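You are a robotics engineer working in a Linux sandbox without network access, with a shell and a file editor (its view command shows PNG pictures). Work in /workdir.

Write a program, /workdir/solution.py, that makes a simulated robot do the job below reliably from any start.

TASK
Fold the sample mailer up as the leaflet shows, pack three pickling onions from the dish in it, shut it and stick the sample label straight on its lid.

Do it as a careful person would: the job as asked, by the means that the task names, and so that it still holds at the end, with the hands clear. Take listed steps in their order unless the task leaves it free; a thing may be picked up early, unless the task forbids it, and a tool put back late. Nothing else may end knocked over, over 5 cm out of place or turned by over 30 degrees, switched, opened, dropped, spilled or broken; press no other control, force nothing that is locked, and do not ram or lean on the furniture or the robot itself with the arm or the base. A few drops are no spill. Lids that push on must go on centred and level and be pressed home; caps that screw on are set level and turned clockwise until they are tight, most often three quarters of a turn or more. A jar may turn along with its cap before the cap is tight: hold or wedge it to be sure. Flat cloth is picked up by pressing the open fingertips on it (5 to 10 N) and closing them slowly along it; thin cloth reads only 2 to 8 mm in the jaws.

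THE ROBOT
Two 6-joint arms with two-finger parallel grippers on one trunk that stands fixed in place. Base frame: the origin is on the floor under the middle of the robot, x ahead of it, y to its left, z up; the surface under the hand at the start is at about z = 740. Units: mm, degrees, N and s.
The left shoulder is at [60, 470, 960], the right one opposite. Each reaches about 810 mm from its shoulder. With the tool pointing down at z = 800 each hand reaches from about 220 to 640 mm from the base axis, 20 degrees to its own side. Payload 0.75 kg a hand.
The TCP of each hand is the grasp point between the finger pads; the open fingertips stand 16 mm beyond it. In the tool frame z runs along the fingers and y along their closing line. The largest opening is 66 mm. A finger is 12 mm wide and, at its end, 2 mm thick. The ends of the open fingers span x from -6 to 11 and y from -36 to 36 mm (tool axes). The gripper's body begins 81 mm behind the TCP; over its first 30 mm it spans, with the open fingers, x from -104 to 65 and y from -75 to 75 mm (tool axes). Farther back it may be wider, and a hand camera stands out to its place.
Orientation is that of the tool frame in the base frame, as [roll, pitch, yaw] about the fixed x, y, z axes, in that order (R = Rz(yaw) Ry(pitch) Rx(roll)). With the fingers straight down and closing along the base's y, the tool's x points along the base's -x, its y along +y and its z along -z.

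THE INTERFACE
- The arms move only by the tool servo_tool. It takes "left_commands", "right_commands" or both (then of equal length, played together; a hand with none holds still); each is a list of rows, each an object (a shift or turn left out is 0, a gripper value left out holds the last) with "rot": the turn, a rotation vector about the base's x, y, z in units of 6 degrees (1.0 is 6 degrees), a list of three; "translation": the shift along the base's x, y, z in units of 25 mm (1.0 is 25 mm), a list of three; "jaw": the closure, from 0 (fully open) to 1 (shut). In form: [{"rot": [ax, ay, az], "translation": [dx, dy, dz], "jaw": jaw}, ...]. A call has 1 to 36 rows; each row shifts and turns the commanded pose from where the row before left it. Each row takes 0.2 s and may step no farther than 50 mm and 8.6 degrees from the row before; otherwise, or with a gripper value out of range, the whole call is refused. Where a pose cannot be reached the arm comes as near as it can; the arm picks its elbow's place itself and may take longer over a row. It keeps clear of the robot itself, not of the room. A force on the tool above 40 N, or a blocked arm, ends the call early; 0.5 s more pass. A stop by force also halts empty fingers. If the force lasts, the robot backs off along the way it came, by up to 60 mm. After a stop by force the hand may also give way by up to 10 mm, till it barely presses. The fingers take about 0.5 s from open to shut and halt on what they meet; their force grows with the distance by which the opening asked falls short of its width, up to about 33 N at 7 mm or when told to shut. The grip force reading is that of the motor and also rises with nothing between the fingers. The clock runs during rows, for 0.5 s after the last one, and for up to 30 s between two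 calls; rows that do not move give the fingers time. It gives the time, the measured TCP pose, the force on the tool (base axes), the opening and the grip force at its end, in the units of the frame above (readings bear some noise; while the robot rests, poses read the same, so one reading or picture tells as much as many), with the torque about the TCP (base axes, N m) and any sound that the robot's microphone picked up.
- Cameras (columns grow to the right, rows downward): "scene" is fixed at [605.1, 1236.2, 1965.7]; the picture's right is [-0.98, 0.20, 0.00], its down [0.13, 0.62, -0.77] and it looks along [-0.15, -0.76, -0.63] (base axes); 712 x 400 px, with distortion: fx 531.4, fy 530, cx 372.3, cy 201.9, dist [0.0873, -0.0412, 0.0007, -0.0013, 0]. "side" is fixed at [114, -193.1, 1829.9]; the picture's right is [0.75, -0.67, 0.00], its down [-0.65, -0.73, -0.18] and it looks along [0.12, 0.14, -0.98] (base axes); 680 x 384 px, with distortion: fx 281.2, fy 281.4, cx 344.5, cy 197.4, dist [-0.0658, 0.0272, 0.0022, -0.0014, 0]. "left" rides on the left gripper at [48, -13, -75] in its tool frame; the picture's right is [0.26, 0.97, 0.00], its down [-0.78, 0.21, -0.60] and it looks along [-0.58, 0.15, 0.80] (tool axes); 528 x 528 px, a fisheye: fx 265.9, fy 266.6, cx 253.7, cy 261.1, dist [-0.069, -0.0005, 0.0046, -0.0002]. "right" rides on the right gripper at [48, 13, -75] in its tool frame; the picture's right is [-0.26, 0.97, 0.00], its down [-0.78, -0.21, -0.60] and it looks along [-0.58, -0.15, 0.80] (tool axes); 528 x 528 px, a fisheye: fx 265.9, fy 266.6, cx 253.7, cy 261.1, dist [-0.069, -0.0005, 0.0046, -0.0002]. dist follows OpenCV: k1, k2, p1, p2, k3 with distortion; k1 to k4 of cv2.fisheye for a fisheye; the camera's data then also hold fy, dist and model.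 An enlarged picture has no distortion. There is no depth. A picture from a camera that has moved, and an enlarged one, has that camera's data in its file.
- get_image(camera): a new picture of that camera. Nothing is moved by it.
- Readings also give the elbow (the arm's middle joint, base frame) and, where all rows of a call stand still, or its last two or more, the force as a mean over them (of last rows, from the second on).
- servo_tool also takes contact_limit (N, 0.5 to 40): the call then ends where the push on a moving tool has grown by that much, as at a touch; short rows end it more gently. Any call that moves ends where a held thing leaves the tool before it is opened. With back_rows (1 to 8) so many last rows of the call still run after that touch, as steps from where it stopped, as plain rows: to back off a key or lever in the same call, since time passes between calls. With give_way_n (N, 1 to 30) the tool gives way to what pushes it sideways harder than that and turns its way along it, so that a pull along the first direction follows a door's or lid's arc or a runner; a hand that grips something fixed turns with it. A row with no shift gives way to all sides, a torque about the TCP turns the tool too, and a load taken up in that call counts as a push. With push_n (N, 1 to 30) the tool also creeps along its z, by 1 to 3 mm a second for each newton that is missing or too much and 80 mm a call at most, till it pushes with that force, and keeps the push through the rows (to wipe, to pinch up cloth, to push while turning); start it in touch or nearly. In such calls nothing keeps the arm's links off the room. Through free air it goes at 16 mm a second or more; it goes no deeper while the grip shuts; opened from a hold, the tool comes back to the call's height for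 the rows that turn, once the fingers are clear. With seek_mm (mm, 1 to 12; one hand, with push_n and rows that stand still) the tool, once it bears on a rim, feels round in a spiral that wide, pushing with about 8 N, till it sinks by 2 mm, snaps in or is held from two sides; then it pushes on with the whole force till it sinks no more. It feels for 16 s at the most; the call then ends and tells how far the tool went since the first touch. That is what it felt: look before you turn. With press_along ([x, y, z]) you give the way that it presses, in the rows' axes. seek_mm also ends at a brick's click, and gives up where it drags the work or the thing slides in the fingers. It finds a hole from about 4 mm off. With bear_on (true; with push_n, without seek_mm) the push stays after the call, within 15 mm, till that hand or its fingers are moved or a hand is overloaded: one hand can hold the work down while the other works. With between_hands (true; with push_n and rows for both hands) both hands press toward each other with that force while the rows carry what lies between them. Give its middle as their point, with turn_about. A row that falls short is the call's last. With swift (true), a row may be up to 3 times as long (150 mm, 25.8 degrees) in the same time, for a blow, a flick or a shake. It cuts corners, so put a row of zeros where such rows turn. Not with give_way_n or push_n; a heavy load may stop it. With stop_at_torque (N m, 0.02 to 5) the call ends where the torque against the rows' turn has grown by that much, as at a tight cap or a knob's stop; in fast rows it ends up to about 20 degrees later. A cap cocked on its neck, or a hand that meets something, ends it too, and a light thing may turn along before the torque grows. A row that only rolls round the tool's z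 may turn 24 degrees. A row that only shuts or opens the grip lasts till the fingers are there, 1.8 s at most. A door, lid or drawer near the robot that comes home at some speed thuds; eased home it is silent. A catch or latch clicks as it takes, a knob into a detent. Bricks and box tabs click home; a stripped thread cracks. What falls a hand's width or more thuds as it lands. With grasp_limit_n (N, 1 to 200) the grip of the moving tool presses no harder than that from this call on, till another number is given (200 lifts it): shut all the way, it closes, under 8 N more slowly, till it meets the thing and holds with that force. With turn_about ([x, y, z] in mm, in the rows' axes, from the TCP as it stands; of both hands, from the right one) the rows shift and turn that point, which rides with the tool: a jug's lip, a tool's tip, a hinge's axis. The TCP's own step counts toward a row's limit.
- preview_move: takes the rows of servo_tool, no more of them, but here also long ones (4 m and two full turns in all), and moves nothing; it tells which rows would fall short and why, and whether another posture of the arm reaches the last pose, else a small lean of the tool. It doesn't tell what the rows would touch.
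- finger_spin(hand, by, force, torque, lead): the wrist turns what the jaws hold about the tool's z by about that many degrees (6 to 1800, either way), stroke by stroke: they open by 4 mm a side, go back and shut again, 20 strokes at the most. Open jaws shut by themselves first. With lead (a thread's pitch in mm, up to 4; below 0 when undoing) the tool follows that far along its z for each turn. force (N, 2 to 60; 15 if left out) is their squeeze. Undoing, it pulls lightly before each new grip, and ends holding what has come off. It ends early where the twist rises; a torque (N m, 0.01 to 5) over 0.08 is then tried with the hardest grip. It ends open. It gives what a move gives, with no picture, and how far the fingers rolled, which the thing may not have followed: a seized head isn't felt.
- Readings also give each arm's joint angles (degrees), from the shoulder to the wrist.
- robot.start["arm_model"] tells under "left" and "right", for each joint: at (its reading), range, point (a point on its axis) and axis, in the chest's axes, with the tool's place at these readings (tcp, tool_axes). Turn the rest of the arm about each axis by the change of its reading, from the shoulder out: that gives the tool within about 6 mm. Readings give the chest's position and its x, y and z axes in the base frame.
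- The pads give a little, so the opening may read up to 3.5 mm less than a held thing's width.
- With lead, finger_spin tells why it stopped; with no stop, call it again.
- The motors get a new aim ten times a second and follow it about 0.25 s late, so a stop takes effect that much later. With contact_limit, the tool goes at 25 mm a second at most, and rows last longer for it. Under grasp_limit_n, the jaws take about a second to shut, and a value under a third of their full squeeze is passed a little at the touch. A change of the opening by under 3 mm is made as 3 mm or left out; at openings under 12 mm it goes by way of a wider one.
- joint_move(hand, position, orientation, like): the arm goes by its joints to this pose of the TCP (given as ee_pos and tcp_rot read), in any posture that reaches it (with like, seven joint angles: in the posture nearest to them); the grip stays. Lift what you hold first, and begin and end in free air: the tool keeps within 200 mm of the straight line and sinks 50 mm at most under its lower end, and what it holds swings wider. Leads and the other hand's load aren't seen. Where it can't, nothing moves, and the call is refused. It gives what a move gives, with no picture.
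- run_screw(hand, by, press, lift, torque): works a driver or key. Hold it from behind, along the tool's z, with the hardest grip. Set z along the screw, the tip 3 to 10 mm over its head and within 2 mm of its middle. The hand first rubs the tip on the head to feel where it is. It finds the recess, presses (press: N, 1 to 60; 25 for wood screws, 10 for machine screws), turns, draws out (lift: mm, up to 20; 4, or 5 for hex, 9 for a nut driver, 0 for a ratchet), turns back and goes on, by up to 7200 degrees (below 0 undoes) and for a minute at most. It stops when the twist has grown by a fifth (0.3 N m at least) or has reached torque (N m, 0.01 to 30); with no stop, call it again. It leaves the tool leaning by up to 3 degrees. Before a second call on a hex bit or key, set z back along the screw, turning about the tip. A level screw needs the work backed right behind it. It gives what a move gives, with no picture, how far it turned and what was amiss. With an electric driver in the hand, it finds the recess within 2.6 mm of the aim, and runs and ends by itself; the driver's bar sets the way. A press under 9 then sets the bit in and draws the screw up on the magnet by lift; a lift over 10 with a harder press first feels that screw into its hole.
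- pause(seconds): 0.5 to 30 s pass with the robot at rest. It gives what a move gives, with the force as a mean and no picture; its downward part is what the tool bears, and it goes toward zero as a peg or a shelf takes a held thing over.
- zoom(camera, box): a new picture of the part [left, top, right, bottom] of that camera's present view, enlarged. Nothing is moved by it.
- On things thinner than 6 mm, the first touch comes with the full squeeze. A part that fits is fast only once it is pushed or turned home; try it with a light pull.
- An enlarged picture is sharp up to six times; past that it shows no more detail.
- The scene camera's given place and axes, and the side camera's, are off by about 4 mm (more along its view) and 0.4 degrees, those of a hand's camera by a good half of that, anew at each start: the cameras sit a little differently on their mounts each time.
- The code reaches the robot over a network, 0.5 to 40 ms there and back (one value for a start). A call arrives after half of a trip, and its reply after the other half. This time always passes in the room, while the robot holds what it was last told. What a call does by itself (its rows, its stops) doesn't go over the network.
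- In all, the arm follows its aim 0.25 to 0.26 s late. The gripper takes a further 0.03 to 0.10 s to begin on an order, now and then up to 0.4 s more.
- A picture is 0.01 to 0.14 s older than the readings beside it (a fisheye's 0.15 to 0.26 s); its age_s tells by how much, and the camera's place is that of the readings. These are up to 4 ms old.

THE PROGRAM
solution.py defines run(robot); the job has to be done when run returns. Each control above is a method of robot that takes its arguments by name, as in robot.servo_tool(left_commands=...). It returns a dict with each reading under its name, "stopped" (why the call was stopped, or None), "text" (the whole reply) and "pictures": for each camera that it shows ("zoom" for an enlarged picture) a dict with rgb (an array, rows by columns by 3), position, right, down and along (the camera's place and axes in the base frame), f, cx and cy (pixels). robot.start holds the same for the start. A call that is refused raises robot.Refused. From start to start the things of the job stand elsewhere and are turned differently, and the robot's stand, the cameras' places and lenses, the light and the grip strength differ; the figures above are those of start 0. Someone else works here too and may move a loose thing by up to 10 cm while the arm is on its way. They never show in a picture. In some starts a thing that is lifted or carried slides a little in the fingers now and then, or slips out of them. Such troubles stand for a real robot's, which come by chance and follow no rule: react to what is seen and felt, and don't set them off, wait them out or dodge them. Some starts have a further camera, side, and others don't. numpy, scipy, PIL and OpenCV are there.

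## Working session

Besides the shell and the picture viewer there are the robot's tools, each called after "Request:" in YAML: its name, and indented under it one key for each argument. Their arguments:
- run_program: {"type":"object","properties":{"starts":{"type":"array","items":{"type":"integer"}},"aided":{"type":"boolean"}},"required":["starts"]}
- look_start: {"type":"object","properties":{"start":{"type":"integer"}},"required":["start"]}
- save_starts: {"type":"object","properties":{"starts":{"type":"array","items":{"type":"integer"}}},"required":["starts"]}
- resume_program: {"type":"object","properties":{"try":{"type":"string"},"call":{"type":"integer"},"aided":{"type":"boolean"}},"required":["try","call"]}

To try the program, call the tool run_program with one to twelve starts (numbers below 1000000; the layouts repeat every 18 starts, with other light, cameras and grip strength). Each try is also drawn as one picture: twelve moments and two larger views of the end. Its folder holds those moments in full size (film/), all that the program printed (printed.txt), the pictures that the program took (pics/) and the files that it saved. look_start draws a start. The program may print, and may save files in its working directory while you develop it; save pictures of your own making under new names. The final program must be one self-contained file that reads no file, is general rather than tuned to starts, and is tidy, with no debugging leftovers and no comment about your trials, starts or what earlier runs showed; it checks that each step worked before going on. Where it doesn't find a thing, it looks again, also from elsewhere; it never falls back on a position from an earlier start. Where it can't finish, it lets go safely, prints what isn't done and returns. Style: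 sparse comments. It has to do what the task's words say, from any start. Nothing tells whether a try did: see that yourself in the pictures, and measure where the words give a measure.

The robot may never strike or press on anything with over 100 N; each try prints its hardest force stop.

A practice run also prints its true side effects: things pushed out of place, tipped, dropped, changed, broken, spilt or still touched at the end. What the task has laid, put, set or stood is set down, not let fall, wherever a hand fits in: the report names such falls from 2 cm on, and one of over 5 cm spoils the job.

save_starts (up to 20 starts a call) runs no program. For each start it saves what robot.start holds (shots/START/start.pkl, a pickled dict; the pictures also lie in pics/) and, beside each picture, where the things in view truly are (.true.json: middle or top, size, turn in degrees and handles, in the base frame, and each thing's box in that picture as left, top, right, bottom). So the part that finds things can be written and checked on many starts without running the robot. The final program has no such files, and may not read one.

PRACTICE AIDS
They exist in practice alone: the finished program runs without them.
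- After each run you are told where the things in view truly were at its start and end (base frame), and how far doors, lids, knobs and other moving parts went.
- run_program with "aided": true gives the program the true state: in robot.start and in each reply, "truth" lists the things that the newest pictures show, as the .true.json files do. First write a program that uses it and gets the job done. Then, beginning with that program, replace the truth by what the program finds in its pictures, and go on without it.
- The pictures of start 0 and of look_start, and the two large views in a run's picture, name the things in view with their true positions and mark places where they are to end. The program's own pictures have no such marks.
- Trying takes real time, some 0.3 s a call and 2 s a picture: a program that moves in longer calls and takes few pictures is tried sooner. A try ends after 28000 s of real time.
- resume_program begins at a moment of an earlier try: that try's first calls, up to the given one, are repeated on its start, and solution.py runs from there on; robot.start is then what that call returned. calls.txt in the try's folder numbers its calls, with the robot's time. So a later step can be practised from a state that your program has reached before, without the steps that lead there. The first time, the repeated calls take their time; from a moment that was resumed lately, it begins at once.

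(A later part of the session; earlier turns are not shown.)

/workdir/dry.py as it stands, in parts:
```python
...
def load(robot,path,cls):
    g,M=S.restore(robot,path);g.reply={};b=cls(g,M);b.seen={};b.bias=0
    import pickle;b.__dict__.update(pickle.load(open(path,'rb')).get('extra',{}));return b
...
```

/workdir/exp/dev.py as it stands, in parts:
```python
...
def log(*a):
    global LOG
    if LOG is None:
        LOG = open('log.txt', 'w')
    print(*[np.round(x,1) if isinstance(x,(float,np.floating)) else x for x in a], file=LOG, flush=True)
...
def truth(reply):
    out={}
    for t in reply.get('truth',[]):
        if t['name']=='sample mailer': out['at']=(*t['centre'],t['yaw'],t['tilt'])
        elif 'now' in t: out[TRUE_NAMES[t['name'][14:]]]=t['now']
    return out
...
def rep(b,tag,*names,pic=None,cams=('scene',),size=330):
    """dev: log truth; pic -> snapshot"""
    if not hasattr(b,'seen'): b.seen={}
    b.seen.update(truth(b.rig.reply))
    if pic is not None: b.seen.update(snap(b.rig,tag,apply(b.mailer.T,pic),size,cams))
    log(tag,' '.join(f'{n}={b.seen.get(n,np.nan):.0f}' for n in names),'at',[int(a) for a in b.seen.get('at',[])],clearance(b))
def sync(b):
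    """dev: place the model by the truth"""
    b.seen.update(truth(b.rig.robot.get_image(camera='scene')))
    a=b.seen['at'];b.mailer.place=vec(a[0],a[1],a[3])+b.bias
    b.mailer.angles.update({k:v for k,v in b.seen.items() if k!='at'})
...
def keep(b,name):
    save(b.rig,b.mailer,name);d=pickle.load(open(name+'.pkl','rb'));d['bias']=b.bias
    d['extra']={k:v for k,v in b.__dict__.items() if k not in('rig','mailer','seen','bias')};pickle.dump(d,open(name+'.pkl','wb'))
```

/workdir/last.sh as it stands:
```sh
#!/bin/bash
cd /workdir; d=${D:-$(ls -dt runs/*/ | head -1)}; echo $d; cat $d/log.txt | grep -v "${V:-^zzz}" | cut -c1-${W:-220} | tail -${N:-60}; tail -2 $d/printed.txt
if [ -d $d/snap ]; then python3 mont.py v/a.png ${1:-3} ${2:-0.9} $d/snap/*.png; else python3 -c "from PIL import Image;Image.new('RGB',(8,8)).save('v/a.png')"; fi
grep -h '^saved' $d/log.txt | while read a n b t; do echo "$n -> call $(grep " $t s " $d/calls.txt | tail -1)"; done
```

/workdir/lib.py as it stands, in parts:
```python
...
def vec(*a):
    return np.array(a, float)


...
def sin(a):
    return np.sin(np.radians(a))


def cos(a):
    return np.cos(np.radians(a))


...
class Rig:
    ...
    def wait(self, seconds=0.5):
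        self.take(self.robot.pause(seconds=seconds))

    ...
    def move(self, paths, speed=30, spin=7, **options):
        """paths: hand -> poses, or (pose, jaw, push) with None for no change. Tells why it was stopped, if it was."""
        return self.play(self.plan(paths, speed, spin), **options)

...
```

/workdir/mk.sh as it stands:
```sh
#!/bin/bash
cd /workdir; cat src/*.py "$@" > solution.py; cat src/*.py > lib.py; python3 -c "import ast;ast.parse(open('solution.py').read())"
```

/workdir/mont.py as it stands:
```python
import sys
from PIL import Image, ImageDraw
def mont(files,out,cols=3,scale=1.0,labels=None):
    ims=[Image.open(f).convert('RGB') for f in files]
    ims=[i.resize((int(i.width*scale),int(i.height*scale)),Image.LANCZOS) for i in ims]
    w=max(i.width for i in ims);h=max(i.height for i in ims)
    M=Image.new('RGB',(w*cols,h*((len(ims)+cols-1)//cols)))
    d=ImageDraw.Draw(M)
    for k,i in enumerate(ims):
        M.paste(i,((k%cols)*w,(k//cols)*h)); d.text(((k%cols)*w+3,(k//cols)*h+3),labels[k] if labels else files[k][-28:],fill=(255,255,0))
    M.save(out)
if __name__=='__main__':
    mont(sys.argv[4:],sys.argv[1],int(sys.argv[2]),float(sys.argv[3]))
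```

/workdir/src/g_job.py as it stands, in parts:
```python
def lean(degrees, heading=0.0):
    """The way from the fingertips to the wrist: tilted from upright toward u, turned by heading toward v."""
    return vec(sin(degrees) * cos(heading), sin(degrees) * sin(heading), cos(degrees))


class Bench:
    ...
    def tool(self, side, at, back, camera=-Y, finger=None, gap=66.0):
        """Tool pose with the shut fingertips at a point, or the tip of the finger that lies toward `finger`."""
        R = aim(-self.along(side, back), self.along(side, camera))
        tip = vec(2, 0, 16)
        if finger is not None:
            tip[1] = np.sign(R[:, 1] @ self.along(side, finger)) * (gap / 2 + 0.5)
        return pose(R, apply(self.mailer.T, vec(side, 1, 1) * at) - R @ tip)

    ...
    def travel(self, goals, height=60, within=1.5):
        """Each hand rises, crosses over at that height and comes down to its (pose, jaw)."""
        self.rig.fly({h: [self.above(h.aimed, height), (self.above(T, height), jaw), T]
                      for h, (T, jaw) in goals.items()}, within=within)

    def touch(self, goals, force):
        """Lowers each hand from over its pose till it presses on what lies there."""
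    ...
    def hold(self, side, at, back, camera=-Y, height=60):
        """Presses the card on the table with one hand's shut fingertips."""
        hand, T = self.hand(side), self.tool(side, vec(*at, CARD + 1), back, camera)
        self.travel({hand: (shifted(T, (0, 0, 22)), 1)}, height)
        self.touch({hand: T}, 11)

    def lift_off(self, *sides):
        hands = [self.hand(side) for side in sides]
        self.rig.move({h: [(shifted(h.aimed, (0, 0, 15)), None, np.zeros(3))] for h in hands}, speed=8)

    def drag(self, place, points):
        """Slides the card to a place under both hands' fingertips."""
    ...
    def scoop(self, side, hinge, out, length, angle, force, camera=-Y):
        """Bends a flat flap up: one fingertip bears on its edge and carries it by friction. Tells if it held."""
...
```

```bash
cd /workdir && cat src/e_arm.py src/f_rig.py src/g_job.py
```

```text
JOINTS = (0, 1, 3, 4, 5, 6)
STIFFNESS = vec(1.3, 4.0, 4.5, 0.7, 2.6, 0.15)  # N m a degree


class FixedCamera:
    """A room camera's error of place and aim."""

    def __init__(self):
        self.errors = np.zeros(6)
        self.spread = np.diag(np.repeat([5.0, 0.4], 3) ** 2)

    def state(self):
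        return None

    def camera(self, given, state):
        T = shifted(given, self.errors)
        return T, T[:3, 3], np.eye(6)


class Hand:
    """One arm: its readings, its last command, and the model of where it truly is."""

    def __init__(self, name, start):
        self.name, self.side = name, 1 if name == "left" else -1
        model = start["arm_model"][name]
        chest = vec(*start["chest position"])
        self.at = np.array(model["at"])[list(JOINTS)]
        self.range = np.array(model["range"])[list(JOINTS)]
        self.points = np.array(model["point"])[list(JOINTS)] + chest
        self.axes = np.array([unit(model["axis"][j]) for j in JOINTS])
        axes = Rotation.from_matrix(np.array(model["tool_axes"]).T).as_matrix()
        self.home = pose(axes, model["tcp"] + chest)
        self.update(start)
        self.jaw, self.push = 0.0, np.zeros(3)
        self.goal, self.bend, self.lean = self.q.copy(), np.zeros(6), np.zeros(6)
        # A joint rests short of its command: by its play in the way it last went, and by its sag.
        self.lag = vec(0.18, 0.7, 0.4, 0.16, 0.18, 0.12, 0.66, 0.53, 0.38, 0.38, 0.2, 0.7, 0.4)
        self.lag_spread = np.diag(np.r_[2, 2, 3, 0.8, 0.5, 0.2, 0.03 + 0.12 * self.lag] ** 2)
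        self.command = self.chain(self.q + self.lag_terms(self.q) @ self.lag)[0]
        # Joint offsets, then the shift and turn of the camera on its mount.
        self.errors = np.zeros(12)
        self.spread = np.diag(vec(0.6, 0.8, 0.8, 2.5, 2.5, 3.5, 2.5, 2.5, 2.5, 0.25, 0.25, 0.25) ** 2)
        self.local = np.zeros(6)

    def update(self, reply):
        n = self.name
        R = Rotation.from_euler("xyz", reply[n + "_tcp_rot"], degrees=True).as_matrix()
        self.read = pose(R, reply[n + "_ee_pos"])
        self.q = np.array(reply[n + "_joint angles"], float)[list(JOINTS)]
        self.force = vec(*reply[n + "_ft_force"])
        self.width = reply[n + "_gripper_width"]

    def lag_terms(self, q):
        T, axes, points = self.chain(q)
        weight = T[:3, 3] - 120 * T[:3, 2]
        levers = ((1, (weight - points[1]) / 400), (2, (weight - points[2]) / 300),
                  (1, (points[2] - points[1]) / 300), (3, T[:3, 2]), (4, T[:3, 2]))
        A = np.hstack([np.diag(self.lean), np.zeros((6, 7))])
        for k, (j, lever) in enumerate(levers):
            A[j, 6 + k] = axes[j] @ np.cross(lever, Z)
        for j in (1, 2):
            A[j, 10 + j] = self.lean[j] * (abs(A[j, 5 + j]) - 1)
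        return A

    def learn_lag(self, drift):
        """Refines the lag, and where the command really lies, from a hand at rest in free air."""
        J, P = self.jacobian(self.q)[1], self.lag_spread
        P[:3, :3] += np.eye(3) * drift ** 2
        H = np.hstack([-np.eye(6), J @ self.lag_terms(self.q)])
        H[3:, 3:6] = -self.read[:3, :3]
        noise = J @ np.diag((0.25 + self.lag[:6] * (1 - np.abs(self.lean))) ** 2) @ J.T + 0.01 * np.eye(6)
        gain = P @ H.T @ np.linalg.inv(H @ P @ H.T + noise)
        step = gain @ (difference(self.command, self.read) - H[:, 6:] @ self.lag)
        self.lag_spread = P - gain @ H @ P
        self.lag = self.lag + step[6:]
        self.command = shifted(self.command, np.r_[step[:3], self.read[:3, :3] @ step[3:6]])

    def chain(self, q):
        """Tool pose, and each joint's axis and point, at these joint angles."""
        T, axes, points = np.eye(4), [], []
        turns = Rotation.from_rotvec(self.axes * np.radians(q - self.at)[:, None]).as_matrix()
        for R, a, p in zip(turns, self.axes, self.points):
            axes.append(T[:3, :3] @ a)
            points.append(apply(T, p))
            T = T @ pose(R, p - R @ p)
        return T @ self.home, np.array(axes), np.array(points)

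    def jacobian(self, q):
        T, axes, points = self.chain(q)
        return T, np.vstack([np.radians(np.cross(axes, T[:3, 3] - points)).T, axes.T])

    def state(self):
        return self.q.copy(), self.read.copy()

    def corrected(self, q, read):
        return self.chain(q + self.errors[:6])[0] @ inv(self.chain(q)[0]) @ read

    def camera(self, given, state):
        """True camera pose, the TCP, and how both change with each calibration error."""
        tool = self.corrected(*state)
        T = tool @ shifted(np.eye(4), self.errors[6:]) @ inv(state[1]) @ given
        J = self.jacobian(state[0] + self.errors[:6])[1]
        return T, tool[:3, 3], np.hstack([J, np.kron(np.eye(2), tool[:3, :3])])

    @property
    def T(self):
        """Where the tool truly is."""
        return shifted(self.corrected(self.q, self.read), self.local)

    @property
    def aimed(self):
        """Where the tool is meant to be."""
        return shifted(self.chain(self.goal + self.errors[:6])[0], self.local)

    def deflection(self, q, force):
        return np.degrees(self.jacobian(q)[1][:3].T @ force) / 1000 / STIFFNESS

    def solve(self, target, q, offset=0.0):
        """Joint angles near q that give this pose, and by how much they miss it."""
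        scale = vec(1, 1, 1, 3, 3, 3)
        for _ in range(30):
            T, J = self.jacobian(q)
            e = difference(target, T) * scale
            if np.abs(e).max() < 0.05:
                break
            J = J * scale[:, None]
            step = np.linalg.solve(J.T @ J + 0.01 * np.eye(6), J.T @ e)
            q = np.clip(q + step / max(1, np.abs(step).max() / 15), *(self.range.T + [[3], [-3]] + offset))
        return q, np.abs(e).max()


def difference(A, B):
    return np.r_[A[:3, 3] - B[:3, 3], rotvec(A[:3, :3] @ B[:3, :3].T)]


def shifted(T, d):
    d = np.asarray(d, float)
    R = T[:3, :3] if len(d) == 3 else from_rotvec(d[3:]) @ T[:3, :3]
    return pose(R, T[:3, 3] + d[:3])


def between(A, B, t):
    return shifted(A, difference(B, A) * t)


class Rig:
    """Both arms and the cameras; poses given to it are true ones in the base frame."""

    def __init__(self, robot):
        self.robot = robot
        self.left, self.right = Hand("left", robot.start), Hand("right", robot.start)
        self.hands = (self.left, self.right)
        self.sources = {name: FixedCamera() for name in robot.start["pictures"]}
        self.sources.update(left=self.left, right=self.right)
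        self.reply = robot.start

    def take(self, reply):
        self.reply = reply
        for hand in self.hands:
            hand.update(reply)
        return reply

    def wait(self, seconds=0.5):
        self.take(self.robot.pause(seconds=seconds))

    def shot(self, camera, box=None):
        if box is None:
            picture = self.robot.get_image(camera=camera)["pictures"][camera]
        else:
            picture = self.robot.zoom(camera=camera, box=[int(b) for b in box])["pictures"]["zoom"]
        source = self.sources[camera]
        return Shot(picture, source, (0.8, 0.2) if source in self.hands else (0.3, 0.02))

    def plan(self, paths, speed, spin):
        """Joint angles, jaw values and pushes, row by row, for paths played in step."""
        rows = {hand: [] for hand in paths}
        q = {h: h.goal + h.errors[:6] for h in paths}
        here = {h: (h.aimed, h.jaw, h.push) for h in paths}
        for k in range(max(len(path) for path in paths.values())):
            goal = {}
            for hand, path in paths.items():
                step = path[min(k, len(path) - 1)]
                step = step if isinstance(step, tuple) else (step,)
                goal[hand] = [old if new is None else new for new, old in zip(step + (None, None), here[hand])]
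            count = 1
            for hand in paths:
                d = difference(goal[hand][0], here[hand][0])
                count = max(count, np.linalg.norm(d[:3]) / speed, np.linalg.norm(d[3:]) / spin,
                            np.linalg.norm(goal[hand][2] - here[hand][2]) / 4)
            count = int(np.ceil(count - 1e-3))
            for hand in paths:
                (A, _, a), (B, jaw, b) = here[hand], goal[hand]
                for t in np.arange(1, count + 1) / count:
                    target = shifted(between(A, B, t), -hand.local)
                    q[hand], miss = hand.solve(target, q[hand], hand.errors[:6])
                    if miss > 1.5:
                        raise OutOfReach(f"the {hand.name} hand can't reach {np.round(target[:3, 3])} ({np.round(q[hand])})")
                    rows[hand].append((q[hand] - hand.errors[:6], jaw, a + (b - a) * t))
            here = goal
        return rows

    def play(self, rows, **options):
        for first in range(0, len(next(iter(rows.values()))), 36):
            commands = {}
            for hand, path in rows.items():
                commands[hand.name + "_commands"] = steps = []
                for q, hand.jaw, hand.push in path[first:first + 36]:
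                    bend = hand.deflection(q, hand.push)
                    hand.lean = np.clip(hand.lean + (q + bend - hand.goal - hand.bend) / 0.15, -1, 1)
                    hand.goal, hand.bend = q, bend
                    d = difference(hand.chain(q + bend + hand.lag_terms(q) @ hand.lag)[0], hand.command)
                    d /= max(1, np.linalg.norm(d[:3]) / 49, np.linalg.norm(d[3:]) / 8.5)
                    hand.command = shifted(hand.command, d)
                    steps.append({"translation": (d[:3] / 25).tolist(), "rot": (d[3:] / 6).tolist(),
                                  "jaw": float(hand.jaw)})
            reply = self.take(self.robot.servo_tool(**commands, **options))
            if reply["stopped"]:
                log("STOP", reply["stopped"])
                for hand in rows:
                    hand.command, hand.goal, hand.push = hand.read.copy(), hand.q.copy(), np.zeros(3)
                    hand.lag_spread[:6, :6] += np.diag([5, 5, 8, 1, 1, 1]) ** 2
                return reply["stopped"]
        return None

    def move(self, paths, speed=30, spin=7, **options):
        """paths: hand -> poses, or (pose, jaw, push) with None for no change. Tells why it was stopped, if it was."""
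        return self.play(self.plan(paths, speed, spin), **options)

    def fly(self, paths, speed=30, spin=7, within=None):
        """A move through free air; with a tolerance, the hands are then trimmed to it."""
        rows = self.plan(paths, speed, spin)
        stopped = self.play({hand: path + path[-1:] for hand, path in rows.items()})
        for attempt in range(5):
            if stopped:
                raise Failed(f"a hand met something on its way: {stopped}")
            for hand in rows:
                hand.learn_lag(0.2 if attempt == 0 else 1.0)
            rows = {h: [(h.goal, h.jaw, h.push)] * 2 for h in rows
                    if within and attempt < 4 and np.linalg.norm(difference(h.aimed, h.T)[:3]) > within}
            if not rows:
                return
            for hand in rows:
                off = hand.goal - hand.q
                hand.lean = np.where(np.abs(off) > 0.12, np.sign(off), hand.lean)
            stopped = self.play(rows)


def lean(degrees, heading=0.0):
    """The way from the fingertips to the wrist: tilted from upright toward u, turned by heading toward v."""
    return vec(sin(degrees) * cos(heading), sin(degrees) * sin(heading), cos(degrees))


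class Bench:
    """Moves given in the mailer's frame. side is 1 for the right hand and -1 for the left, which mirrors u."""

    def __init__(self, rig, mailer):
        self.rig, self.mailer = rig, mailer

    def hand(self, side):
        return self.rig.right if side > 0 else self.rig.left

    def along(self, side, v):
        return self.mailer.T[:3, :3] @ (vec(side, 1, 1) * v)

    def tool(self, side, at, back, camera=-Y, finger=None, gap=66.0):
        """Tool pose with the shut fingertips at a point, or the tip of the finger that lies toward `finger`."""
        R = aim(-self.along(side, back), self.along(side, camera))
        tip = vec(2, 0, 16)
        if finger is not None:
            tip[1] = np.sign(R[:, 1] @ self.along(side, finger)) * (gap / 2 + 0.5)
        return pose(R, apply(self.mailer.T, vec(side, 1, 1) * at) - R @ tip)

    def above(self, T, height):
        return shifted(T, (0, 0, max(0.0, TABLE + height - T[2, 3])))

    def travel(self, goals, height=60, within=1.5):
        """Each hand rises, crosses over at that height and comes down to its (pose, jaw)."""
        self.rig.fly({h: [self.above(h.aimed, height), (self.above(T, height), jaw), T]
                      for h, (T, jaw) in goals.items()}, within=within)

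    def touch(self, goals, force):
        """Lowers each hand from over its pose till it presses on what lies there."""
        rig = self.rig
        rig.move({h: [shifted(T, (0, 0, 6))] * 2 for h, T in goals.items()}, speed=6)
        free = {h: h.T[2, 3] - h.aimed[2, 3] for h in goals}
        heights = {h: [6 + free[h]] for h in goals}
        moving = list(goals)
        for height in np.arange(1.5, -14, -2):
            rig.move({h: [shifted(goals[h], (0, 0, height - free[h]))] for h in moving}, speed=3)
            for h in moving:
                heights[h].append(h.T[2, 3] - goals[h][2, 3])
            moving = [h for h in moving if heights[h][-1] < height + 2.6 or heights[h][-2] > heights[h][-1] + 0.7]
            if not moving:
                break
        else:
            raise Failed("a hand felt no surface under it")
        for h, T in goals.items():
            log("   touch", h.name, np.array(heights[h]), "xy", (h.T - T)[:2, 3], h.force)
            h.local[2] -= heights[h][-1]
        rig.move({h: [(shifted(T, (0, 0, -free[h])), None, -force * Z)] for h, T in goals.items()})

    def hold(self, side, at, back, camera=-Y, height=60):
        """Presses the card on the table with one hand's shut fingertips."""
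        hand, T = self.hand(side), self.tool(side, vec(*at, CARD + 1), back, camera)
        self.travel({hand: (shifted(T, (0, 0, 22)), 1)}, height)
        self.touch({hand: T}, 11)

    def lift_off(self, *sides):
        hands = [self.hand(side) for side in sides]
        self.rig.move({h: [(shifted(h.aimed, (0, 0, 15)), None, np.zeros(3))] for h in hands}, speed=8)

    def drag(self, place, points):
        """Slides the card to a place under both hands' fingertips."""
        def tools():
            R = self.mailer.T[:3, :3].T
            return {self.hand(s): self.tool(s, vec(*points, CARD + 1), R @ lean(25, -90 * s) * (s, 1, 1),
                                            R @ -X * (s, 1, 1)) for s in (1, -1)}

        self.travel({h: (shifted(T, (0, 0, 22)), 1) for h, T in tools().items()})
        self.touch(tools(), 9)
        first, paths = self.mailer.place, {h: [] for h in self.rig.hands}
        last = tools()
        for t in np.linspace(0.2, 1, 5):
            self.mailer.place = first + (place - first) * t
            for h, T in tools().items():
                paths[h].append((T, None, -9 * Z + 3 * unit(T[:3, 3] - last[h][:3, 3] + 1e-6)))
            last = tools()
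        self.rig.move(paths, speed=16, spin=5)
        log('  drag err',[(h.T-T)[:3,3] for h,T in last.items()],truth(self.rig.reply).get('at'))
        self.lift_off(1, -1)

    def scoop(self, side, hinge, out, length, angle, force, camera=-Y):
        """Bends a flat flap up: one fingertip bears on its edge and carries it by friction. Tells if it held."""
        rig, hand, out = self.rig, self.hand(side), vec(*out, 0)
        back = out * sin(8) + Z * cos(8)

        def at(r, a, rise=0.0):
            return self.tool(side, vec(*hinge, 0.3 + rise) + r * (out * cos(a) + Z * sin(a)), back, camera, out)

        def push(a):
            return self.along(side, -0.85 * force * (out * cos(a) + Z * sin(a)))

        self.travel({hand: (at(length + 5, 0, 22), 0)})
        self.touch({hand: at(length + 5, 0)}, 4)
        rig.move({hand: [(at(length, 0), None, push(0) - 4 * Z)]}, speed=3)
        rig.move({hand: [(hand.aimed, 1)] * 5}, grasp_limit_n=force)
        log('  seat',self.mailer.T[:3,:3].T@(hand.T-hand.aimed)[:3,3],hand.width,rig.reply[hand.name+'_grasp_force'],{k:v for k,v in truth(self.rig.reply).items() if k!='at' and abs(v)>.5})
        rig.move({hand: [(at(length, a), None, push(a)) for a in np.linspace(0, angle, 6)[1:]]}, speed=3)
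        rig.wait(4)
        held = hand.width > 15
        log('  top',self.mailer.T[:3,:3].T@(hand.T-hand.aimed)[:3,3],hand.width,rig.reply[hand.name+'_grasp_force'],{k:v for k,v in truth(self.rig.reply).items() if k!='at' and abs(v)>.5})
        rig.move({hand: [(at(length + 6, angle), 0, np.zeros(3)), at(length + 14, angle)]}, speed=4, grasp_limit_n=200)
        return held
```

```bash
cd /workdir && cat exp/dev.py exp/e8.py clr.py t.py dbg.py dry.py
```

```text
import pickle, os
LOG = None
def log(*a):
    global LOG
    if LOG is None:
        LOG = open('log.txt', 'w')
    print(*[np.round(x,1) if isinstance(x,(float,np.floating)) else x for x in a], file=LOG, flush=True)
np.set_printoptions(precision=1, suppress=True, linewidth=200)
TRUE_NAMES = {'front wall':'front','back wall':'back','lid':'lid','tuck flap':'tuck'}
for _s,_S in (('left','L'),('right','R')):
    for _a,_b in (('outer wall','outer'),('wall top','top'),('inner wall','inner'),('front ear','frontear'),('back ear','backear'),('lid wing','wing')):
        TRUE_NAMES[_s+' '+_a]=_b+_S
def truth(reply):
    out={}
    for t in reply.get('truth',[]):
        if t['name']=='sample mailer': out['at']=(*t['centre'],t['yaw'],t['tilt'])
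        elif 'now' in t: out[TRUE_NAMES[t['name'][14:]]]=t['now']
    return out
def snap(g,tag,P=None,size=260,cams=('scene',),say=False):
    from PIL import Image
    out={}
    for cam in cams:
        if cam in ('left','right'):
            r=g.robot.get_image(camera=cam);im=r['pictures'][cam]['rgb']
        else:
            v=View(g.views[cam]);c=v.project(P);s=size*v.f[0]/np.linalg.norm(P-v.T[:3,3])
            h,w=v.rgb.shape[:2]
            box=[max(0,c[0]-s*.7),max(0,c[1]-s*.5),min(w,c[0]+s*.7),min(h,c[1]+s*.5)]
            r=g.robot.zoom(camera=cam,box=[int(b) for b in box]);im=r['pictures']['zoom']['rgb']
        im=np.ascontiguousarray(im);cv2.putText(im,tag,(5,18),0,.6,(255,255,0),1,cv2.LINE_AA)
        snap.n=getattr(snap,'n',0)+1
        os.makedirs('snap',exist_ok=True);Image.fromarray(im).save(f'snap/{snap.n:03d}_{tag}_{cam}.png')
        out.update(truth(r))
    if say: log('  ',tag,out)
    return out
def calib(robot):
    g=Rig(robot);g.views=robot.start['pictures']
    t=truth(robot.start)['at'];M=Mailer(t[0],t[1],t[3])
    g.fly({h:[pose(aim(-Z,-X),(300,330*h.side,980))] for h in g.hands})
    shots=[g.shot(c) for c in g.sources if c not in('left','right')]
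    for P,z,x in (((330,130,900),(0,0,-1),(-1,0,0)),((330,130,860),(0,-.2,-1),(0,1,0)),((330,130,840),(0,-.6,-1),(1,.8,0)),((330,130,860),(0,-.2,-1),(0,1,0)),((300,130,860),(-.3,-.5,-1),(-1,0,0)),((300,130,860),(.4,0,-1),(-1,-1,0))):
        g.fly({h:[pose(aim(vec(1,h.side,1)*z,vec(1,h.side,1)*x),vec(1,h.side,1)*P)] for h in g.hands});log([difference(h.T,h.aimed)[:3] for h in g.hands])
        shots+=[g.shot(h.name) for h in g.hands]
    first={s:s.spread for s in g.sources.values()}
    for k in range(2):
        for s in first: s.spread=first[s]
        for s in shots: s.place()
        M=fit(M,shots,reaches=(40,30,20,10,5,3) if k==0 else (6,3,3),learn=True)
        log(M.place,M.support,M.cost,g.left.errors,g.right.errors)
    log(np.sqrt(np.diag(g.left.spread)))
    log([h.lag*10 for h in g.hands])
    return g,M
def save(g,M,name):
    r=g.robot;g.robot=None
    def flat(o): return {k:v for k,v in o.__dict__.items()}
    pickle.dump(dict(views=g.views,M=flat(M),src={k:flat(v) for k,v in g.sources.items()}),open(name+'.pkl','wb'))
    g.robot=r;log('saved',name,'t',g.reply['time'])
def restore(robot,path):
    d=pickle.load(open(path,'rb'))
    g=Rig.__new__(Rig);g.robot=robot;g.views=d['views'];g.sources={}
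    for k,v in d['src'].items():
        c=Hand if k in('left','right') else FixedCamera
        o=c.__new__(c);o.__dict__.update(v);g.sources[k]=o
    g.left,g.right=g.sources['left'],g.sources['right'];g.hands=(g.left,g.right)
    M=Mailer(0,0,0);M.__dict__.update(d['M'])
    g.wait()
    return g,M
TIP=vec(2,0,17)
def tipat(M,p,z,x,tip=TIP):
    R=aim(vec(*z),vec(*x));return M.T@pose(R,vec(*p)-R@tip)
def tip(M,h,tip=TIP): return apply(inv(M.T)@h.T,tip)
def mf(M,h): return M.T[:3,:3].T@h.force
def follow(g,M,T0):
    """dev: shift M by the true change of place since T0 (truth 'at')"""
    a=truth(g.reply).get('at')
    if a is None: return T0
    M.place=M.place+vec(a[0]-T0[0],a[1]-T0[1],a[3]-T0[3]);return a
BODY={'rail':((-25,-77,-112),(25,77,-82)),'cam':((40,-32,-100),(65,32,-75)),'lump':((-104,-27,-150),(-30,27,-105)),'wrist':((-35,-35,-235),(35,35,-112))}
def _pts(lo,hi):
    g=np.stack(np.meshgrid(*[np.linspace(a,b,max(2,int((b-a)/12)+1)) for a,b in zip(lo,hi)],indexing='ij'),-1).reshape(-1,3)
    return g[np.any((g==lo)|(g==hi),1)]
BPTS=np.vstack([_pts(*b) for b in BODY.values()])
def bdist(T,P):
    q=apply(inv(T),P);best=(1e9,'',0)
    for n,(lo,hi) in BODY.items():
        d=np.maximum(lo-q,q-hi);d=np.linalg.norm(np.maximum(d,0),axis=1)+np.minimum(d.max(1),0)
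        if d.min()<best[0]: best=(d.min(),n,d.argmin())
    return best
def clearance(b,limit=12):
    g=b.rig;out=[];M=b.mailer.copy();M.angles.update({k:v for k,v in getattr(b,'seen',{}).items() if k!='at'})
    F=M.frames()[EDGE_PANEL];E=np.einsum('kij,kj->ki',F[:,:3,:3],EDGE_AT)+F[:,:3,3]
    for h in g.hands:
        P=apply(h.T,BPTS);n=h.name[0]
        d=np.maximum(P[:,0]-175,np.maximum(P[:,2]-850,805-P[:,2])).min()
        if d<limit: out.append(f'{n}:platform {d:.0f}')
        if P[:,2].min()-TABLE<limit: out.append(f'{n}:table {P[:,2].min()-TABLE:.0f}')
        d,part,k=bdist(h.T,E)
        if d<limit: out.append(f'{n}:{part}-{list(PANELS)[EDGE_PANEL[k]]} {d:.0f}')
    d=bdist(g.left.T,apply(g.right.T,BPTS))
    if d[0]<40: out.append(f'hands {d[0]:.0f}')
    return ' '.join(out)
def rep(b,tag,*names,pic=None,cams=('scene',),size=330):
    """dev: log truth; pic -> snapshot"""
    if not hasattr(b,'seen'): b.seen={}
    b.seen.update(truth(b.rig.reply))
    if pic is not None: b.seen.update(snap(b.rig,tag,apply(b.mailer.T,pic),size,cams))
    log(tag,' '.join(f'{n}={b.seen.get(n,np.nan):.0f}' for n in names),'at',[int(a) for a in b.seen.get('at',[])],clearance(b))
def sync(b):
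    """dev: place the model by the truth"""
    b.seen.update(truth(b.rig.robot.get_image(camera='scene')))
    a=b.seen['at'];b.mailer.place=vec(a[0],a[1],a[3])+b.bias
    b.mailer.angles.update({k:v for k,v in b.seen.items() if k!='at'})
def load(robot,path,cls):
    g,M=restore(robot,path);b=cls(g,M);b.seen=truth(robot.get_image(camera='scene'))
    d=pickle.load(open(path,'rb'));a=b.seen['at']
    b.bias=d.get('bias',M.place-vec(a[0],a[1],a[3]));b.__dict__.update(d.get('extra',{}))
    return b
def keep(b,name):
    save(b.rig,b.mailer,name);d=pickle.load(open(name+'.pkl','rb'));d['bias']=b.bias
    d['extra']={k:v for k,v in b.__dict__.items() if k not in('rig','mailer','seen','bias')};pickle.dump(d,open(name+'.pkl','wb'))

def run(robot):
    b=load(robot,'/workdir/runs/030_start7/s1.pkl',Bench);g=b.rig;L,R=g.hands
    b.travel({R:(b.tool(1,vec(150,60,70),lean(10)),0)})
    b.hold(-1,(30,180),lean(35))
    b.scoop(1,(87.3,187),(1,0),55.2,30,4.5);rep(b,'scoop','wingR','lid')
    b.lift_off(-1);sync(b)
    b.hold(-1,(84,-20),lean(44));rep(b,'hold')
    keep(b,'s2')
    def T(a,r,u,roll,tilt=58,yaw=0):
        return b.tool(1,vec(u,56.5+r*cos(a)+2*sin(a),1.5+r*sin(a)-2*cos(a)),lean(tilt,yaw),vec(0,-cos(roll),-sin(roll)),vec(0,sin(roll),-cos(roll)))
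    b.travel({R:(T(3,130,160,0),0)});rep(b,'before','wingR')
    g.move({R:[T(1.5,130,150,0),T(1.5,130,130,0),T(4,130,110,0)]},speed=6);rep(b,'under','wingR','lid','back')
    for k in ((12,128,95,10),(25,120,82,25),(45,105,80,45,58,5),(70,95,80,70,58,10),(95,90,80,90,58,12)):
        g.move({R:[T(*k)]},speed=6,spin=4);rep(b,f'a{k[0]}','wingR','backearR','lid','back',pic=(50,100,60) if k[0] in (25,95) else None)
    g.move({R:[T(70,95,80,70,58,10),T(42,100,80,45,58,5)]},speed=8);rep(b,'back','lid','back')
    b.lift_off(-1);rep(b,'off','lid','back');sync(b)
    b.hold(-1,(180,0),lean(25));rep(b,'hold','back')
    keep(b,'s3')
    for k in ((70,95,80,70,58,10),(95,88,80,90,58,12),(120,84,80,100,58,12),(140,84,80,100,58,12)):
        g.move({R:[T(*k)]},speed=6,spin=4);rep(b,f'a{k[0]}','wingR','backearR','lid','back',pic=(50,0,60) if k[0] in (140,) else None)
    g.wait(10)
    g.move({R:[T(120,84,80,100,58,12),T(95,88,80,90,58,12),T(75,95,80,80,58,10)]},speed=8);g.move({R:[T(70,110,170,80,58,10)]},speed=12);rep(b,'rest','wingR','backearR','lid','back',pic=(50,50,60))
    b.lift_off(-1);sync(b);keep(b,'s4')
from lib import *
np.set_printoptions(precision=1,suppress=True,linewidth=200)
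BODY={'rail':((-25,-77,-112),(25,77,-82)),'cam':((40,-32,-100),(65,32,-75)),'lump':((-104,-27,-150),(-30,27,-105)),'wrist':((-35,-35,-235),(35,35,-112))}
def boxes(gap):
    B=dict(BODY)
    for k,z in enumerate(range(6,-80,-11)):
        d=16-z+5;hx=min(29,7+d*.27)
        for s in (1,-1):
            a,b=gap/2+d*.06,gap/2+2+d*.38
            B[f'f{k}{"+-"[s<0]}']=((2-hx,min(s*a,s*b),z-11),(2+hx,max(s*a,s*b),z))
    return list(B),np.array([b[0] for b in B.values()],float),np.array([b[1] for b in B.values()],float)
def _pts(lo,hi,step=14):
    g=np.stack(np.meshgrid(*[np.linspace(a,b,max(2,int((b-a)/step)+1)) for a,b in zip(lo,hi)],indexing='ij'),-1).reshape(-1,3)
    return g[np.any((g==lo)|(g==hi),1)]
_c={}
def body(gap):
    gap=round(gap)
    if gap not in _c:
        n,lo,hi=boxes(gap);_c[gap]=(n,lo,hi,np.vstack([_pts(a,b) for a,b in zip(lo,hi)]),np.vstack([_pts(a,b) for a,b in zip(lo[:4],hi[:4])]))
    return _c[gap]
G=np.mgrid[-240:240:12,-125:295:12,0:1].reshape(3,-1).T.astype(float)
PP={n:np.vstack([G[in_outline(n,G)],EDGE_AT[EDGE_PANEL==k][::2]]) for k,n in enumerate(PANELS)}
def cloud(states,skip=()):
    P=[];N=[]
    for a in states:
        a={k+s if k+s in PANELS else k:v for k,v in a.items() for s in 'LR'}
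        for n,F in panel_frames(a).items():
            if n in skip: continue
            p=apply(F,PP[n]);p=p[p[:,2]>4]
            P.append(p);N+= [n]*len(p)
    return np.vstack(P),N
def dist(T,gap,P,first=0,last=99):
    n,lo,hi,_,_=body(gap)
    if not len(P): return 999,'',0
    q=apply(inv(T),P)[:,None];d=np.maximum(lo[first:last]-q,q-hi[first:last]);d=np.linalg.norm(np.maximum(d,0),axis=2)+np.minimum(d.max(2),0)
    i,j=np.unravel_index(d.argmin(),d.shape);return d[i,j],n[first+j],i
def clear(T,gap,C,x0,other=None,fingers=True,room=265):
    """T in the mailer frame (yaw -90). list of (clearance, what)"""
    A=apply(T,body(gap)[3]);Bd=apply(T,body(gap)[4]);out=[]
    d,p,i=dist(T,gap,C[0],0,99 if fingers else 4)
    if len(C[0]): out.append((d-1.5,p+'-'+C[1][i]))
    out.append((np.maximum(A[:,1]+x0-175,np.maximum(A[:,2]-110,65-A[:,2])).min(),'platform'))
    out.append((Bd[:,2].min()-3,'table'))
    out.append((np.maximum(room-A[:,0],A[:,2]-78).min(),'feeder'))
    out.append((np.maximum(A[:,0]+275,A[:,2]-48).min(),'onions'))
    if other: out.append((dist(other[0],other[1],A)[0]-10,'hands'))
    return sorted(out)
class _R: left=right=None
B0=Bench(_R(),Mailer(0,0,0))
def tool(*a,**k): return shifted(B0.tool(*a,**k),(0,0,-TABLE))
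def cam(tilt,heading,roll):
    """camera side: roll 0 = toward the robot when heading is 0, 90 = up/inward"""
    b=lean(tilt,heading);h=vec(sin(heading),-cos(heading),0);return h*cos(roll)+np.cross(h,b)*sin(roll)
def show(c,n=3): return ' '.join(f'{w}:{d:.0f}' for d,w in c[:n])
def search(f,x,lo,hi,n=500,seed=0):
    r=np.random.default_rng(seed);x=np.array(x,float);lo=np.array(lo,float);hi=np.array(hi,float);best=f(x)
    for k in range(n):
        y=np.clip(x+r.normal(size=len(x))*(hi-lo)*(0.3 if k<n/3 else 0.05)*(r.random(len(x))<.6),lo,hi);v=f(y)
        if v>best: best,x=v,y
    return x,best
from clr import *
print(cam(30,0,90))
for top in (95,105,115):
  C=cloud([{'back':a,'lid':l} for a,l in ((60,5),(75,8),(85,10),(top,10))])
  for x0 in (275,290):
    def c(x): return clear(tool(-1,vec(x[0],x[1],4),lean(x[2],x[3]),cam(*x[2:])),0,C,x0)
    for r in (0,90,-90):
        x,b=search(lambda x:c(x)[0][0],(50,0,40,-20,r),(20,-15,10,-70,r-50),(55,30,55,30,r+50),250)
        if b>3: print(top,x0,x,show(c(x)))
import cv2, numpy as np
from PIL import Image
from lib import *
def overlay(shot,m,scale=1):
    im=cv2.resize(shot.rgb,None,fx=scale,fy=scale,interpolation=cv2.INTER_CUBIC)
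    panel,local,uv,n,o=visible_edges(shot,m.frames())
    if len(uv):
        d,w=find_edges(shot,uv,n,o,3)
        for p,oo,dd,ww in zip(uv,o,d,w):
            good=ww>0.2 and abs(dd)<1.5
            cv2.circle(im,tuple(np.rint(((p+.5)*scale-.5)*16).astype(int).tolist()),18,((0,200,0) if oo else (0,100,255)) if good else (255,0,0),-1,cv2.LINE_AA,4)
    return im
def grid(ims,out='v/a.png',cols=4,scale=1.0):
    h=max(i.shape[0] for i in ims);w=max(i.shape[1] for i in ims)
    cols=min(cols,len(ims))
    M=np.zeros((h*((len(ims)+cols-1)//cols),w*cols,3),np.uint8)
    for k,i in enumerate(ims): M[k//cols*h:k//cols*h+i.shape[0],k%cols*w:k%cols*w+i.shape[1]]=i
    Image.fromarray(cv2.resize(M,None,fx=scale,fy=scale,interpolation=cv2.INTER_AREA)).save(out)
"""kinematic dry run of solution.py: catches reach errors and logs clearances"""
import sys,os,traceback,numpy as np
os.makedirs('/tmp/dry',exist_ok=True);sys.path.insert(0,'/workdir');os.chdir('/tmp/dry')
import solution as S
S.LOG=sys.stdout
def play(self,rows,**o):
    for h,p in rows.items():
        Q=np.array([h.goal]+[r[0] for r in p]);d=np.abs(np.diff(Q,axis=0)).max()
        if d>14 or np.abs(Q[:,4]).min()<12: print('   !',h.name,'step',round(d),'q6 min',np.abs(Q[:,4]).min().round())
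        h.goal,h.jaw,h.push=p[-1];h.q=h.goal.copy();h.read=h.chain(h.q)[0];h.width=66*(1-h.jaw)
S.Rig.play=play;S.Rig.wait=lambda *a:None;S.Hand.learn_lag=lambda *a:None
S.Bench.touch=lambda self,goals,force:self.rig.move({h:[T] for h,T in goals.items()})
S.snap=lambda *a,**k:{};S.truth=lambda r:{};S.sync=lambda b:None;S.keep=lambda *a:None
def load(robot,path,cls):
    g,M=S.restore(robot,path);g.reply={};b=cls(g,M);b.seen={};b.bias=0
    import pickle;b.__dict__.update(pickle.load(open(path,'rb')).get('extra',{}));return b
S.load=load;S.DRY=True
try: S.run(None)
except Exception as e:
    tb=traceback.extract_tb(sys.exc_info()[2]);print('FAIL',repr(e));[print('  ',f.lineno,f.line[:110]) for f in tb[1:3]+tb[-1:]]
```

View /workdir/start0/pics/000_scene.png

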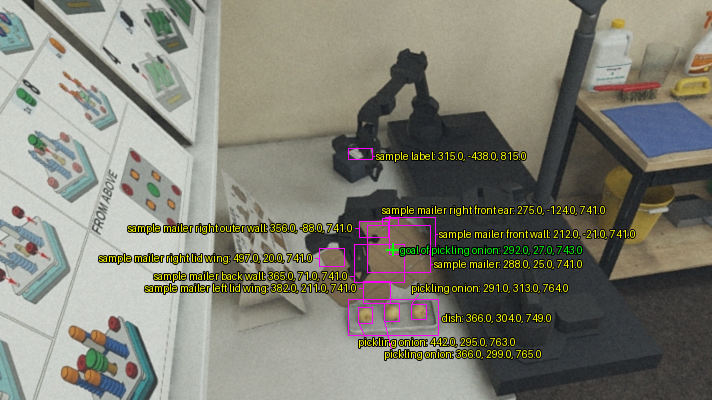

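```bash
cd /workdir && python3 - <<'E'
import re
s=open('src/g_job.py').read()
s=s.replace("def hold(self, side, at, back, camera=-Y, height=60):","def hold(self, side, at, back, camera=-Y, height=60, force=18):").replace("self.touch({hand: T}, 11)","self.touch({hand: T}, force)")
s=s.replace('''

class Bench:''','''

def facing(degrees, heading, roll):
    """The camera's side of a leaning hand: toward the robot at no heading and roll, upward at a roll of 90."""
    level = vec(sin(heading), -cos(heading), 0)
    return level * cos(roll) + np.cross(level, lean(degrees, heading)) * sin(roll)


class Bench:''')
s=re.sub(r"\n        log\('  seat'.*","",s); s=re.sub(r"\n        log\('  top'.*","",s)
s=s.replace("""self.mailer.place = first + (place - first) * t""","""self.mailer.place = first + (place - first) * t * 1.25""")
s=s.replace("""        log('  drag err',[(h.T-T)[:3,3] for h,T in last.items()],truth(self.rig.reply).get('at'))\n""","")
open('src/g_job.py','w').write(s)
E
cat > exp/e8.py <<'E'

def run(robot):
    b=load(robot,'/workdir/runs/018_start7/s0.pkl',Bench);g=b.rig;L,R=g.hands
    b.drag(vec(295,-30,-90),(112,88));sync(b);rep(b,'drag')
    b.travel({R:(b.tool(1,vec(150,60,70),lean(10)),0)})
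    b.hold(-1,(30,180),lean(35),force=14)
    b.scoop(1,(87.3,187),(1,0),55.2,30,4.5);rep(b,'scoop','wingR','lid')
    b.lift_off(-1);sync(b)
    b.hold(-1,(51,-12),lean(46,-15),facing(46,-15,12));rep(b,'hold')
    keep(b,'s2')
    def T(a,r,u,roll,tilt=58,yaw=0):
        return b.tool(1,vec(u,56.5+r*cos(a)+2*sin(a),1.5+r*sin(a)-2*cos(a)),lean(tilt,yaw),vec(0,-cos(roll),-sin(roll)),vec(0,sin(roll),-cos(roll)))
    b.travel({R:(T(3,130,160,0),0)});rep(b,'before','wingR')
    g.move({R:[T(1.5,130,150,0),T(1.5,130,130,0),T(4,130,110,0)]},speed=6);rep(b,'under','wingR','lid','back')
    for k in ((12,128,95,10),(25,125,82,25),(45,120,75,45,58,5),(70,115,70,70,58,10),(98,110,70,90,58,12)):
        g.move({R:[T(*k)]},speed=6,spin=4);rep(b,f'a{k[0]}','wingR','backearR','lid','back',pic=(50,100,60) if k[0] in (25,98) else None)
    g.wait(3)
    g.move({R:[T(70,115,70,70,58,10),T(45,125,70,50,58,5)]},speed=8);rep(b,'back','lid','back')
    b.lift_off(-1);rep(b,'off','lid','back');sync(b)
    b.hold(-1,(165,20),lean(30));rep(b,'hold','back')
    keep(b,'s3')
    for k in ((70,110,70,70,58,10),(95,96,70,90,58,12),(120,84,70,100,58,12),(140,76,70,100,58,12)):
        g.move({R:[T(*k)]},speed=6,spin=4);rep(b,f'a{k[0]}','wingR','backearR','lid','back',pic=(50,0,60) if k[0] in (140,) else None)
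    g.wait(10)
    g.move({R:[T(120,84,70,100,58,12),T(95,92,70,90,58,12),T(75,100,70,80,58,10)]},speed=8);g.move({R:[T(70,110,170,80,58,10)]},speed=12);rep(b,'rest','wingR','backearR','lid','back',pic=(50,50,60))
    b.lift_off(-1);sync(b);keep(b,'s4')
E
./mk.sh exp/dev.py exp/e8.py; python3 dry.py
```

```text
   ! right step 16 q6 min 33.0
   ! left step 19 q6 min 27.0
drag  at [] 
   ! right step 14 q6 min 29.0
scoop wingR=nan lid=nan at [] 
   ! left step 19 q6 min 24.0
hold  at [] 
   ! right step 14 q6 min 37.0
before wingR=nan at [] 
under wingR=nan lid=nan back=nan at [] 
a12 wingR=nan backearR=nan lid=nan back=nan at [] 
a25 wingR=nan backearR=nan lid=nan back=nan at [] 
a45 wingR=nan backearR=nan lid=nan back=nan at [] 
a70 wingR=nan backearR=nan lid=nan back=nan at [] 
a98 wingR=nan backearR=nan lid=nan back=nan at [] 
back lid=nan back=nan at [] 
off lid=nan back=nan at [] 
   ! left step 17 q6 min 24.0
hold back=nan at [] 
a70 wingR=nan backearR=nan lid=nan back=nan at [] 
a95 wingR=nan backearR=nan lid=nan back=nan at [] 
a120 wingR=nan backearR=nan lid=nan back=nan at [] r:platform 11
FAIL OutOfReach("the right hand can't reach [ 242. -120.  796.] ([  43.   29.  138.  120.   50. -176.])")
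   931 g.move({R:[T(*k)]},speed=6,spin=4);rep(b,f'a{k[0]}','wingR','backearR','lid','back',pic=(50,0,60) if k[0] in (
   658 return self.play(self.plan(paths, speed, spin), **options)
   628 raise OutOfReach(f"the {hand.name} hand can't reach {np.round(target[:3, 3])} ({np.round(q[hand])})")
```

Request:
resume_program:
  try: "018_start7"
  call: 21
  aided: true

```text
start 7: the program ran to its end; ended at 150 s after 86 calls; force stops 0; side effects: none; picture: runs/035_start7/film.png
truly, at the start (base frame, mm): sample mailer middle [338.0, -23.0, 741.0], turned -60.0 degrees; pickling onion middle [272.0, 278.0, 764.0], turned -90.0 degrees; sample mailer inside top [341.0, -21.0, 743.0], turned -60.0 degrees; pickling onion middle [348.0, 272.0, 765.0], turned -90.0 degrees; pickling onion middle [424.0, 277.0, 763.0], turned -90.0 degrees; sample label middle [338.0, -425.0, 815.0], turned -69.0 degrees; sample mailer front wall middle [261.0, -67.0, 741.0], turned to 0.0 degrees (shut 90.0, open 0.0); sample mailer right outer wall middle [403.0, -136.0, 741.0], turned to -0.0 degrees (shut 90.0, open 0.0); sample mailer right front ear middle [322.0, -170.0, 741.0], turned to -0.0 degrees (shut 90.0, open 0.0); dish middle [348.0, 277.0, 749.0], turned -90.0 degrees; sample mailer right wall top middle [421.0, -167.0, 741.0], turned to 0.0 degrees (shut 90.0, open 0.0); sample mailer left back ear middle [353.0, 125.0, 741.0], turned to 0.0 degrees (shut 90.0, open 0.0); sample mailer left lid wing middle [435.0, 162.0, 741.0], turned to 0.0 degrees (shut 90.0, open 0.0); sample mailer back wall middle [415.0, 22.0, 741.0], turned to -0.0 degrees (shut 90.0, open 0.0); sample mailer right back ear middle [473.0, -83.0, 741.0], turned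 to 0.0 degrees (shut 90.0, open 0.0); sample mailer right inner wall middle [439.0, -198.0, 741.0], turned to 0.0 degrees (shut 90.0, open 0.0)
truly, at the end (base frame, mm): sample mailer middle [291.0, -31.0, 742.0], turned -87.0 degrees; pickling onion middle [272.0, 278.0, 764.0], turned -90.0 degrees; sample mailer inside top [295.0, -31.0, 743.0], turned -87.0 degrees; pickling onion middle [348.0, 272.0, 765.0], turned -90.0 degrees; pickling onion middle [424.0, 277.0, 763.0], turned -90.0 degrees; sample label middle [338.0, -425.0, 815.0], turned -69.0 degrees; sample mailer left wall top middle [283.0, 135.0, 742.0], turned to 0.2 degrees (shut 90.0, open 0.0); sample mailer left inner wall middle [281.0, 170.0, 742.0], turned to -0.0 degrees (shut 90.0, open 0.0); sample mailer left outer wall middle [285.0, 99.0, 742.0], turned to -0.0 degrees (shut 90.0, open 0.0); sample mailer left back ear middle [349.0, 92.0, 772.0], turned to -1.2 degrees (shut 90.0, open 0.0); sample mailer right lid wing middle [375.0, -138.0, 860.0], turned to 10.2 degrees (shut 90.0, open 0.0); sample mailer right back ear middle [361.0, -148.0, 772.0], turned to -1.2 degrees (shut 90.0, open 0.0); sample mailer left lid wing middle [368.0, 84.0, 859.0], turned to -0.5 degrees (shut 90.0, open 0.0); sample mailer left front ear middle [198.0, 84.0, 742.0], turned to 0.0 degrees (shut 90.0, open 0.0); sample mailer right inner wall middle [302.0, -233.0, 742.0], turned to -0.0 degrees (shut 90.0, open 0.0); sample mailer right wall top middle [300.0, -198.0, 742.0], turned to 0.1 degrees (shut 90.0, open 0.0)
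truly, parts that move: sample mailer front wall turns from 90 (shut) to 0 (open) degrees: 0 at the start, 0 to 0.1 on the way, 0.1 at the end; sample mailer right outer wall turns from 90 (shut) to 0 (open) degrees: -0 at the start, -0 to -0 on the way, 0 at the end; sample mailer right front ear turns from 90 (shut) to 0 (open) degrees: -0 at the start, -0 to 0.1 on the way, 0.1 at the end; sample mailer right wall top turns from 90 (shut) to 0 (open) degrees: 0 at the start, 0 to 0.1 on the way, 0.1 at the end; sample mailer left back ear turns from 90 (shut) to 0 (open) degrees: 0 at the start, -3.2 to 0.1 on the way, -1.2 at the end; sample mailer left lid wing turns from 90 (shut) to 0 (open) degrees: 0 at the start, -1 to 0.2 on the way, -0.5 at the end; sample mailer back wall turns from 90 (shut) to 0 (open) degrees: -0 at the start, -0 to 93.4 on the way, 78.5 at the end; sample mailer right back ear turns from 90 (shut) to 0 (open) degrees: 0 at the start, -3.2 to 0.1 on the way, -1.2 at the end
```

```bash
cd /workdir && ./last.sh 2 0.8
```

```text
runs/035_start7/
   touch right [7.4 1.4 1.4 1.2] xy [-0.9  0.4] [-9.5 -7.7 10.7]
   touch left [ 7.1  1.3 -0.3 -0.  -0.4] xy [ 2.6 -1.2] [-4.3  6.2 12.8]
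drag  at [296, -39, 742, -88, 0] 
   touch left [10.1  0.4  0.2  0.4] xy [ 2.  -1.2] [-7.7  7.9  9.2]
   touch right [7.9 0.8 0.8 0.8] xy [-1.   1.5] [-13.4  -9.9  12.4]
scoop wingR=11 lid=0 at [297, -40, 742, -88, 0] 
   touch left [6.  1.9 1.7 1.3] xy [ 3.1 -2.4] [-2.8  4.   6.7]
hold  at [294, -38, 741, -88, 0] l:rail-topL 11
saved s2 t 84.3
before wingR=11 at [294, -38, 741, -88, 0] l:rail-topL 12
under wingR=19 lid=-0 back=0 at [294, -38, 741, -88, 0] l:rail-topL 12
a12 wingR=25 backearR=0 lid=2 back=6 at [294, -38, 741, -88, 0] l:rail-topL 12
a25 wingR=31 backearR=0 lid=7 back=15 at [294, -37, 741, -87, 0] l:rail-topL 12
a45 wingR=23 backearR=0 lid=8 back=37 at [295, -37, 741, -87, 0] l:rail-topL 12
a70 wingR=14 backearR=0 lid=7 back=65 at [295, -37, 741, -87, 0] l:rail-topL 12
a98 wingR=14 backearR=0 lid=6 back=93 at [295, -37, 741, -87, 0] l:rail-topL 12
back lid=1 back=47 at [294, -37, 741, -87, 0] 
off lid=1 back=46 at [293, -34, 741, -87, 0] 
   touch left [ 6.7  1.8  0.  -0.2 -1.7 -1.6] xy [ 0.5 -3.5] [-3.2  5.5 12.2]
hold back=46 at [293, -35, 742, -87, 0] 
saved s3 t 123.1
a70 wingR=14 backearR=0 lid=1 back=69 at [293, -34, 742, -87, 0] 
a95 wingR=14 backearR=0 lid=2 back=91 at [293, -34, 742, -87, 0] l:rail-wingL 4
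a120 wingR=14 backearR=0 lid=2 back=91 at [293, -34, 742, -87, 0] l:rail-wingL 5 r:rail-wingR 3
a140 wingR=10 backearR=-1 lid=2 back=91 at [293, -34, 742, -87, 0] l:rail-wingL 6 r:rail-wingR -9
rest wingR=10 backearR=-1 lid=2 back=91 at [293, -34, 742, -87, 0] l:rail-wingL 5
saved s4 t 150.1
s2 -> call 70 84.3 s servo_tool
s3 -> call 96 123.1 s servo_tool
s4 -> call 107 150.1 s get_image
```

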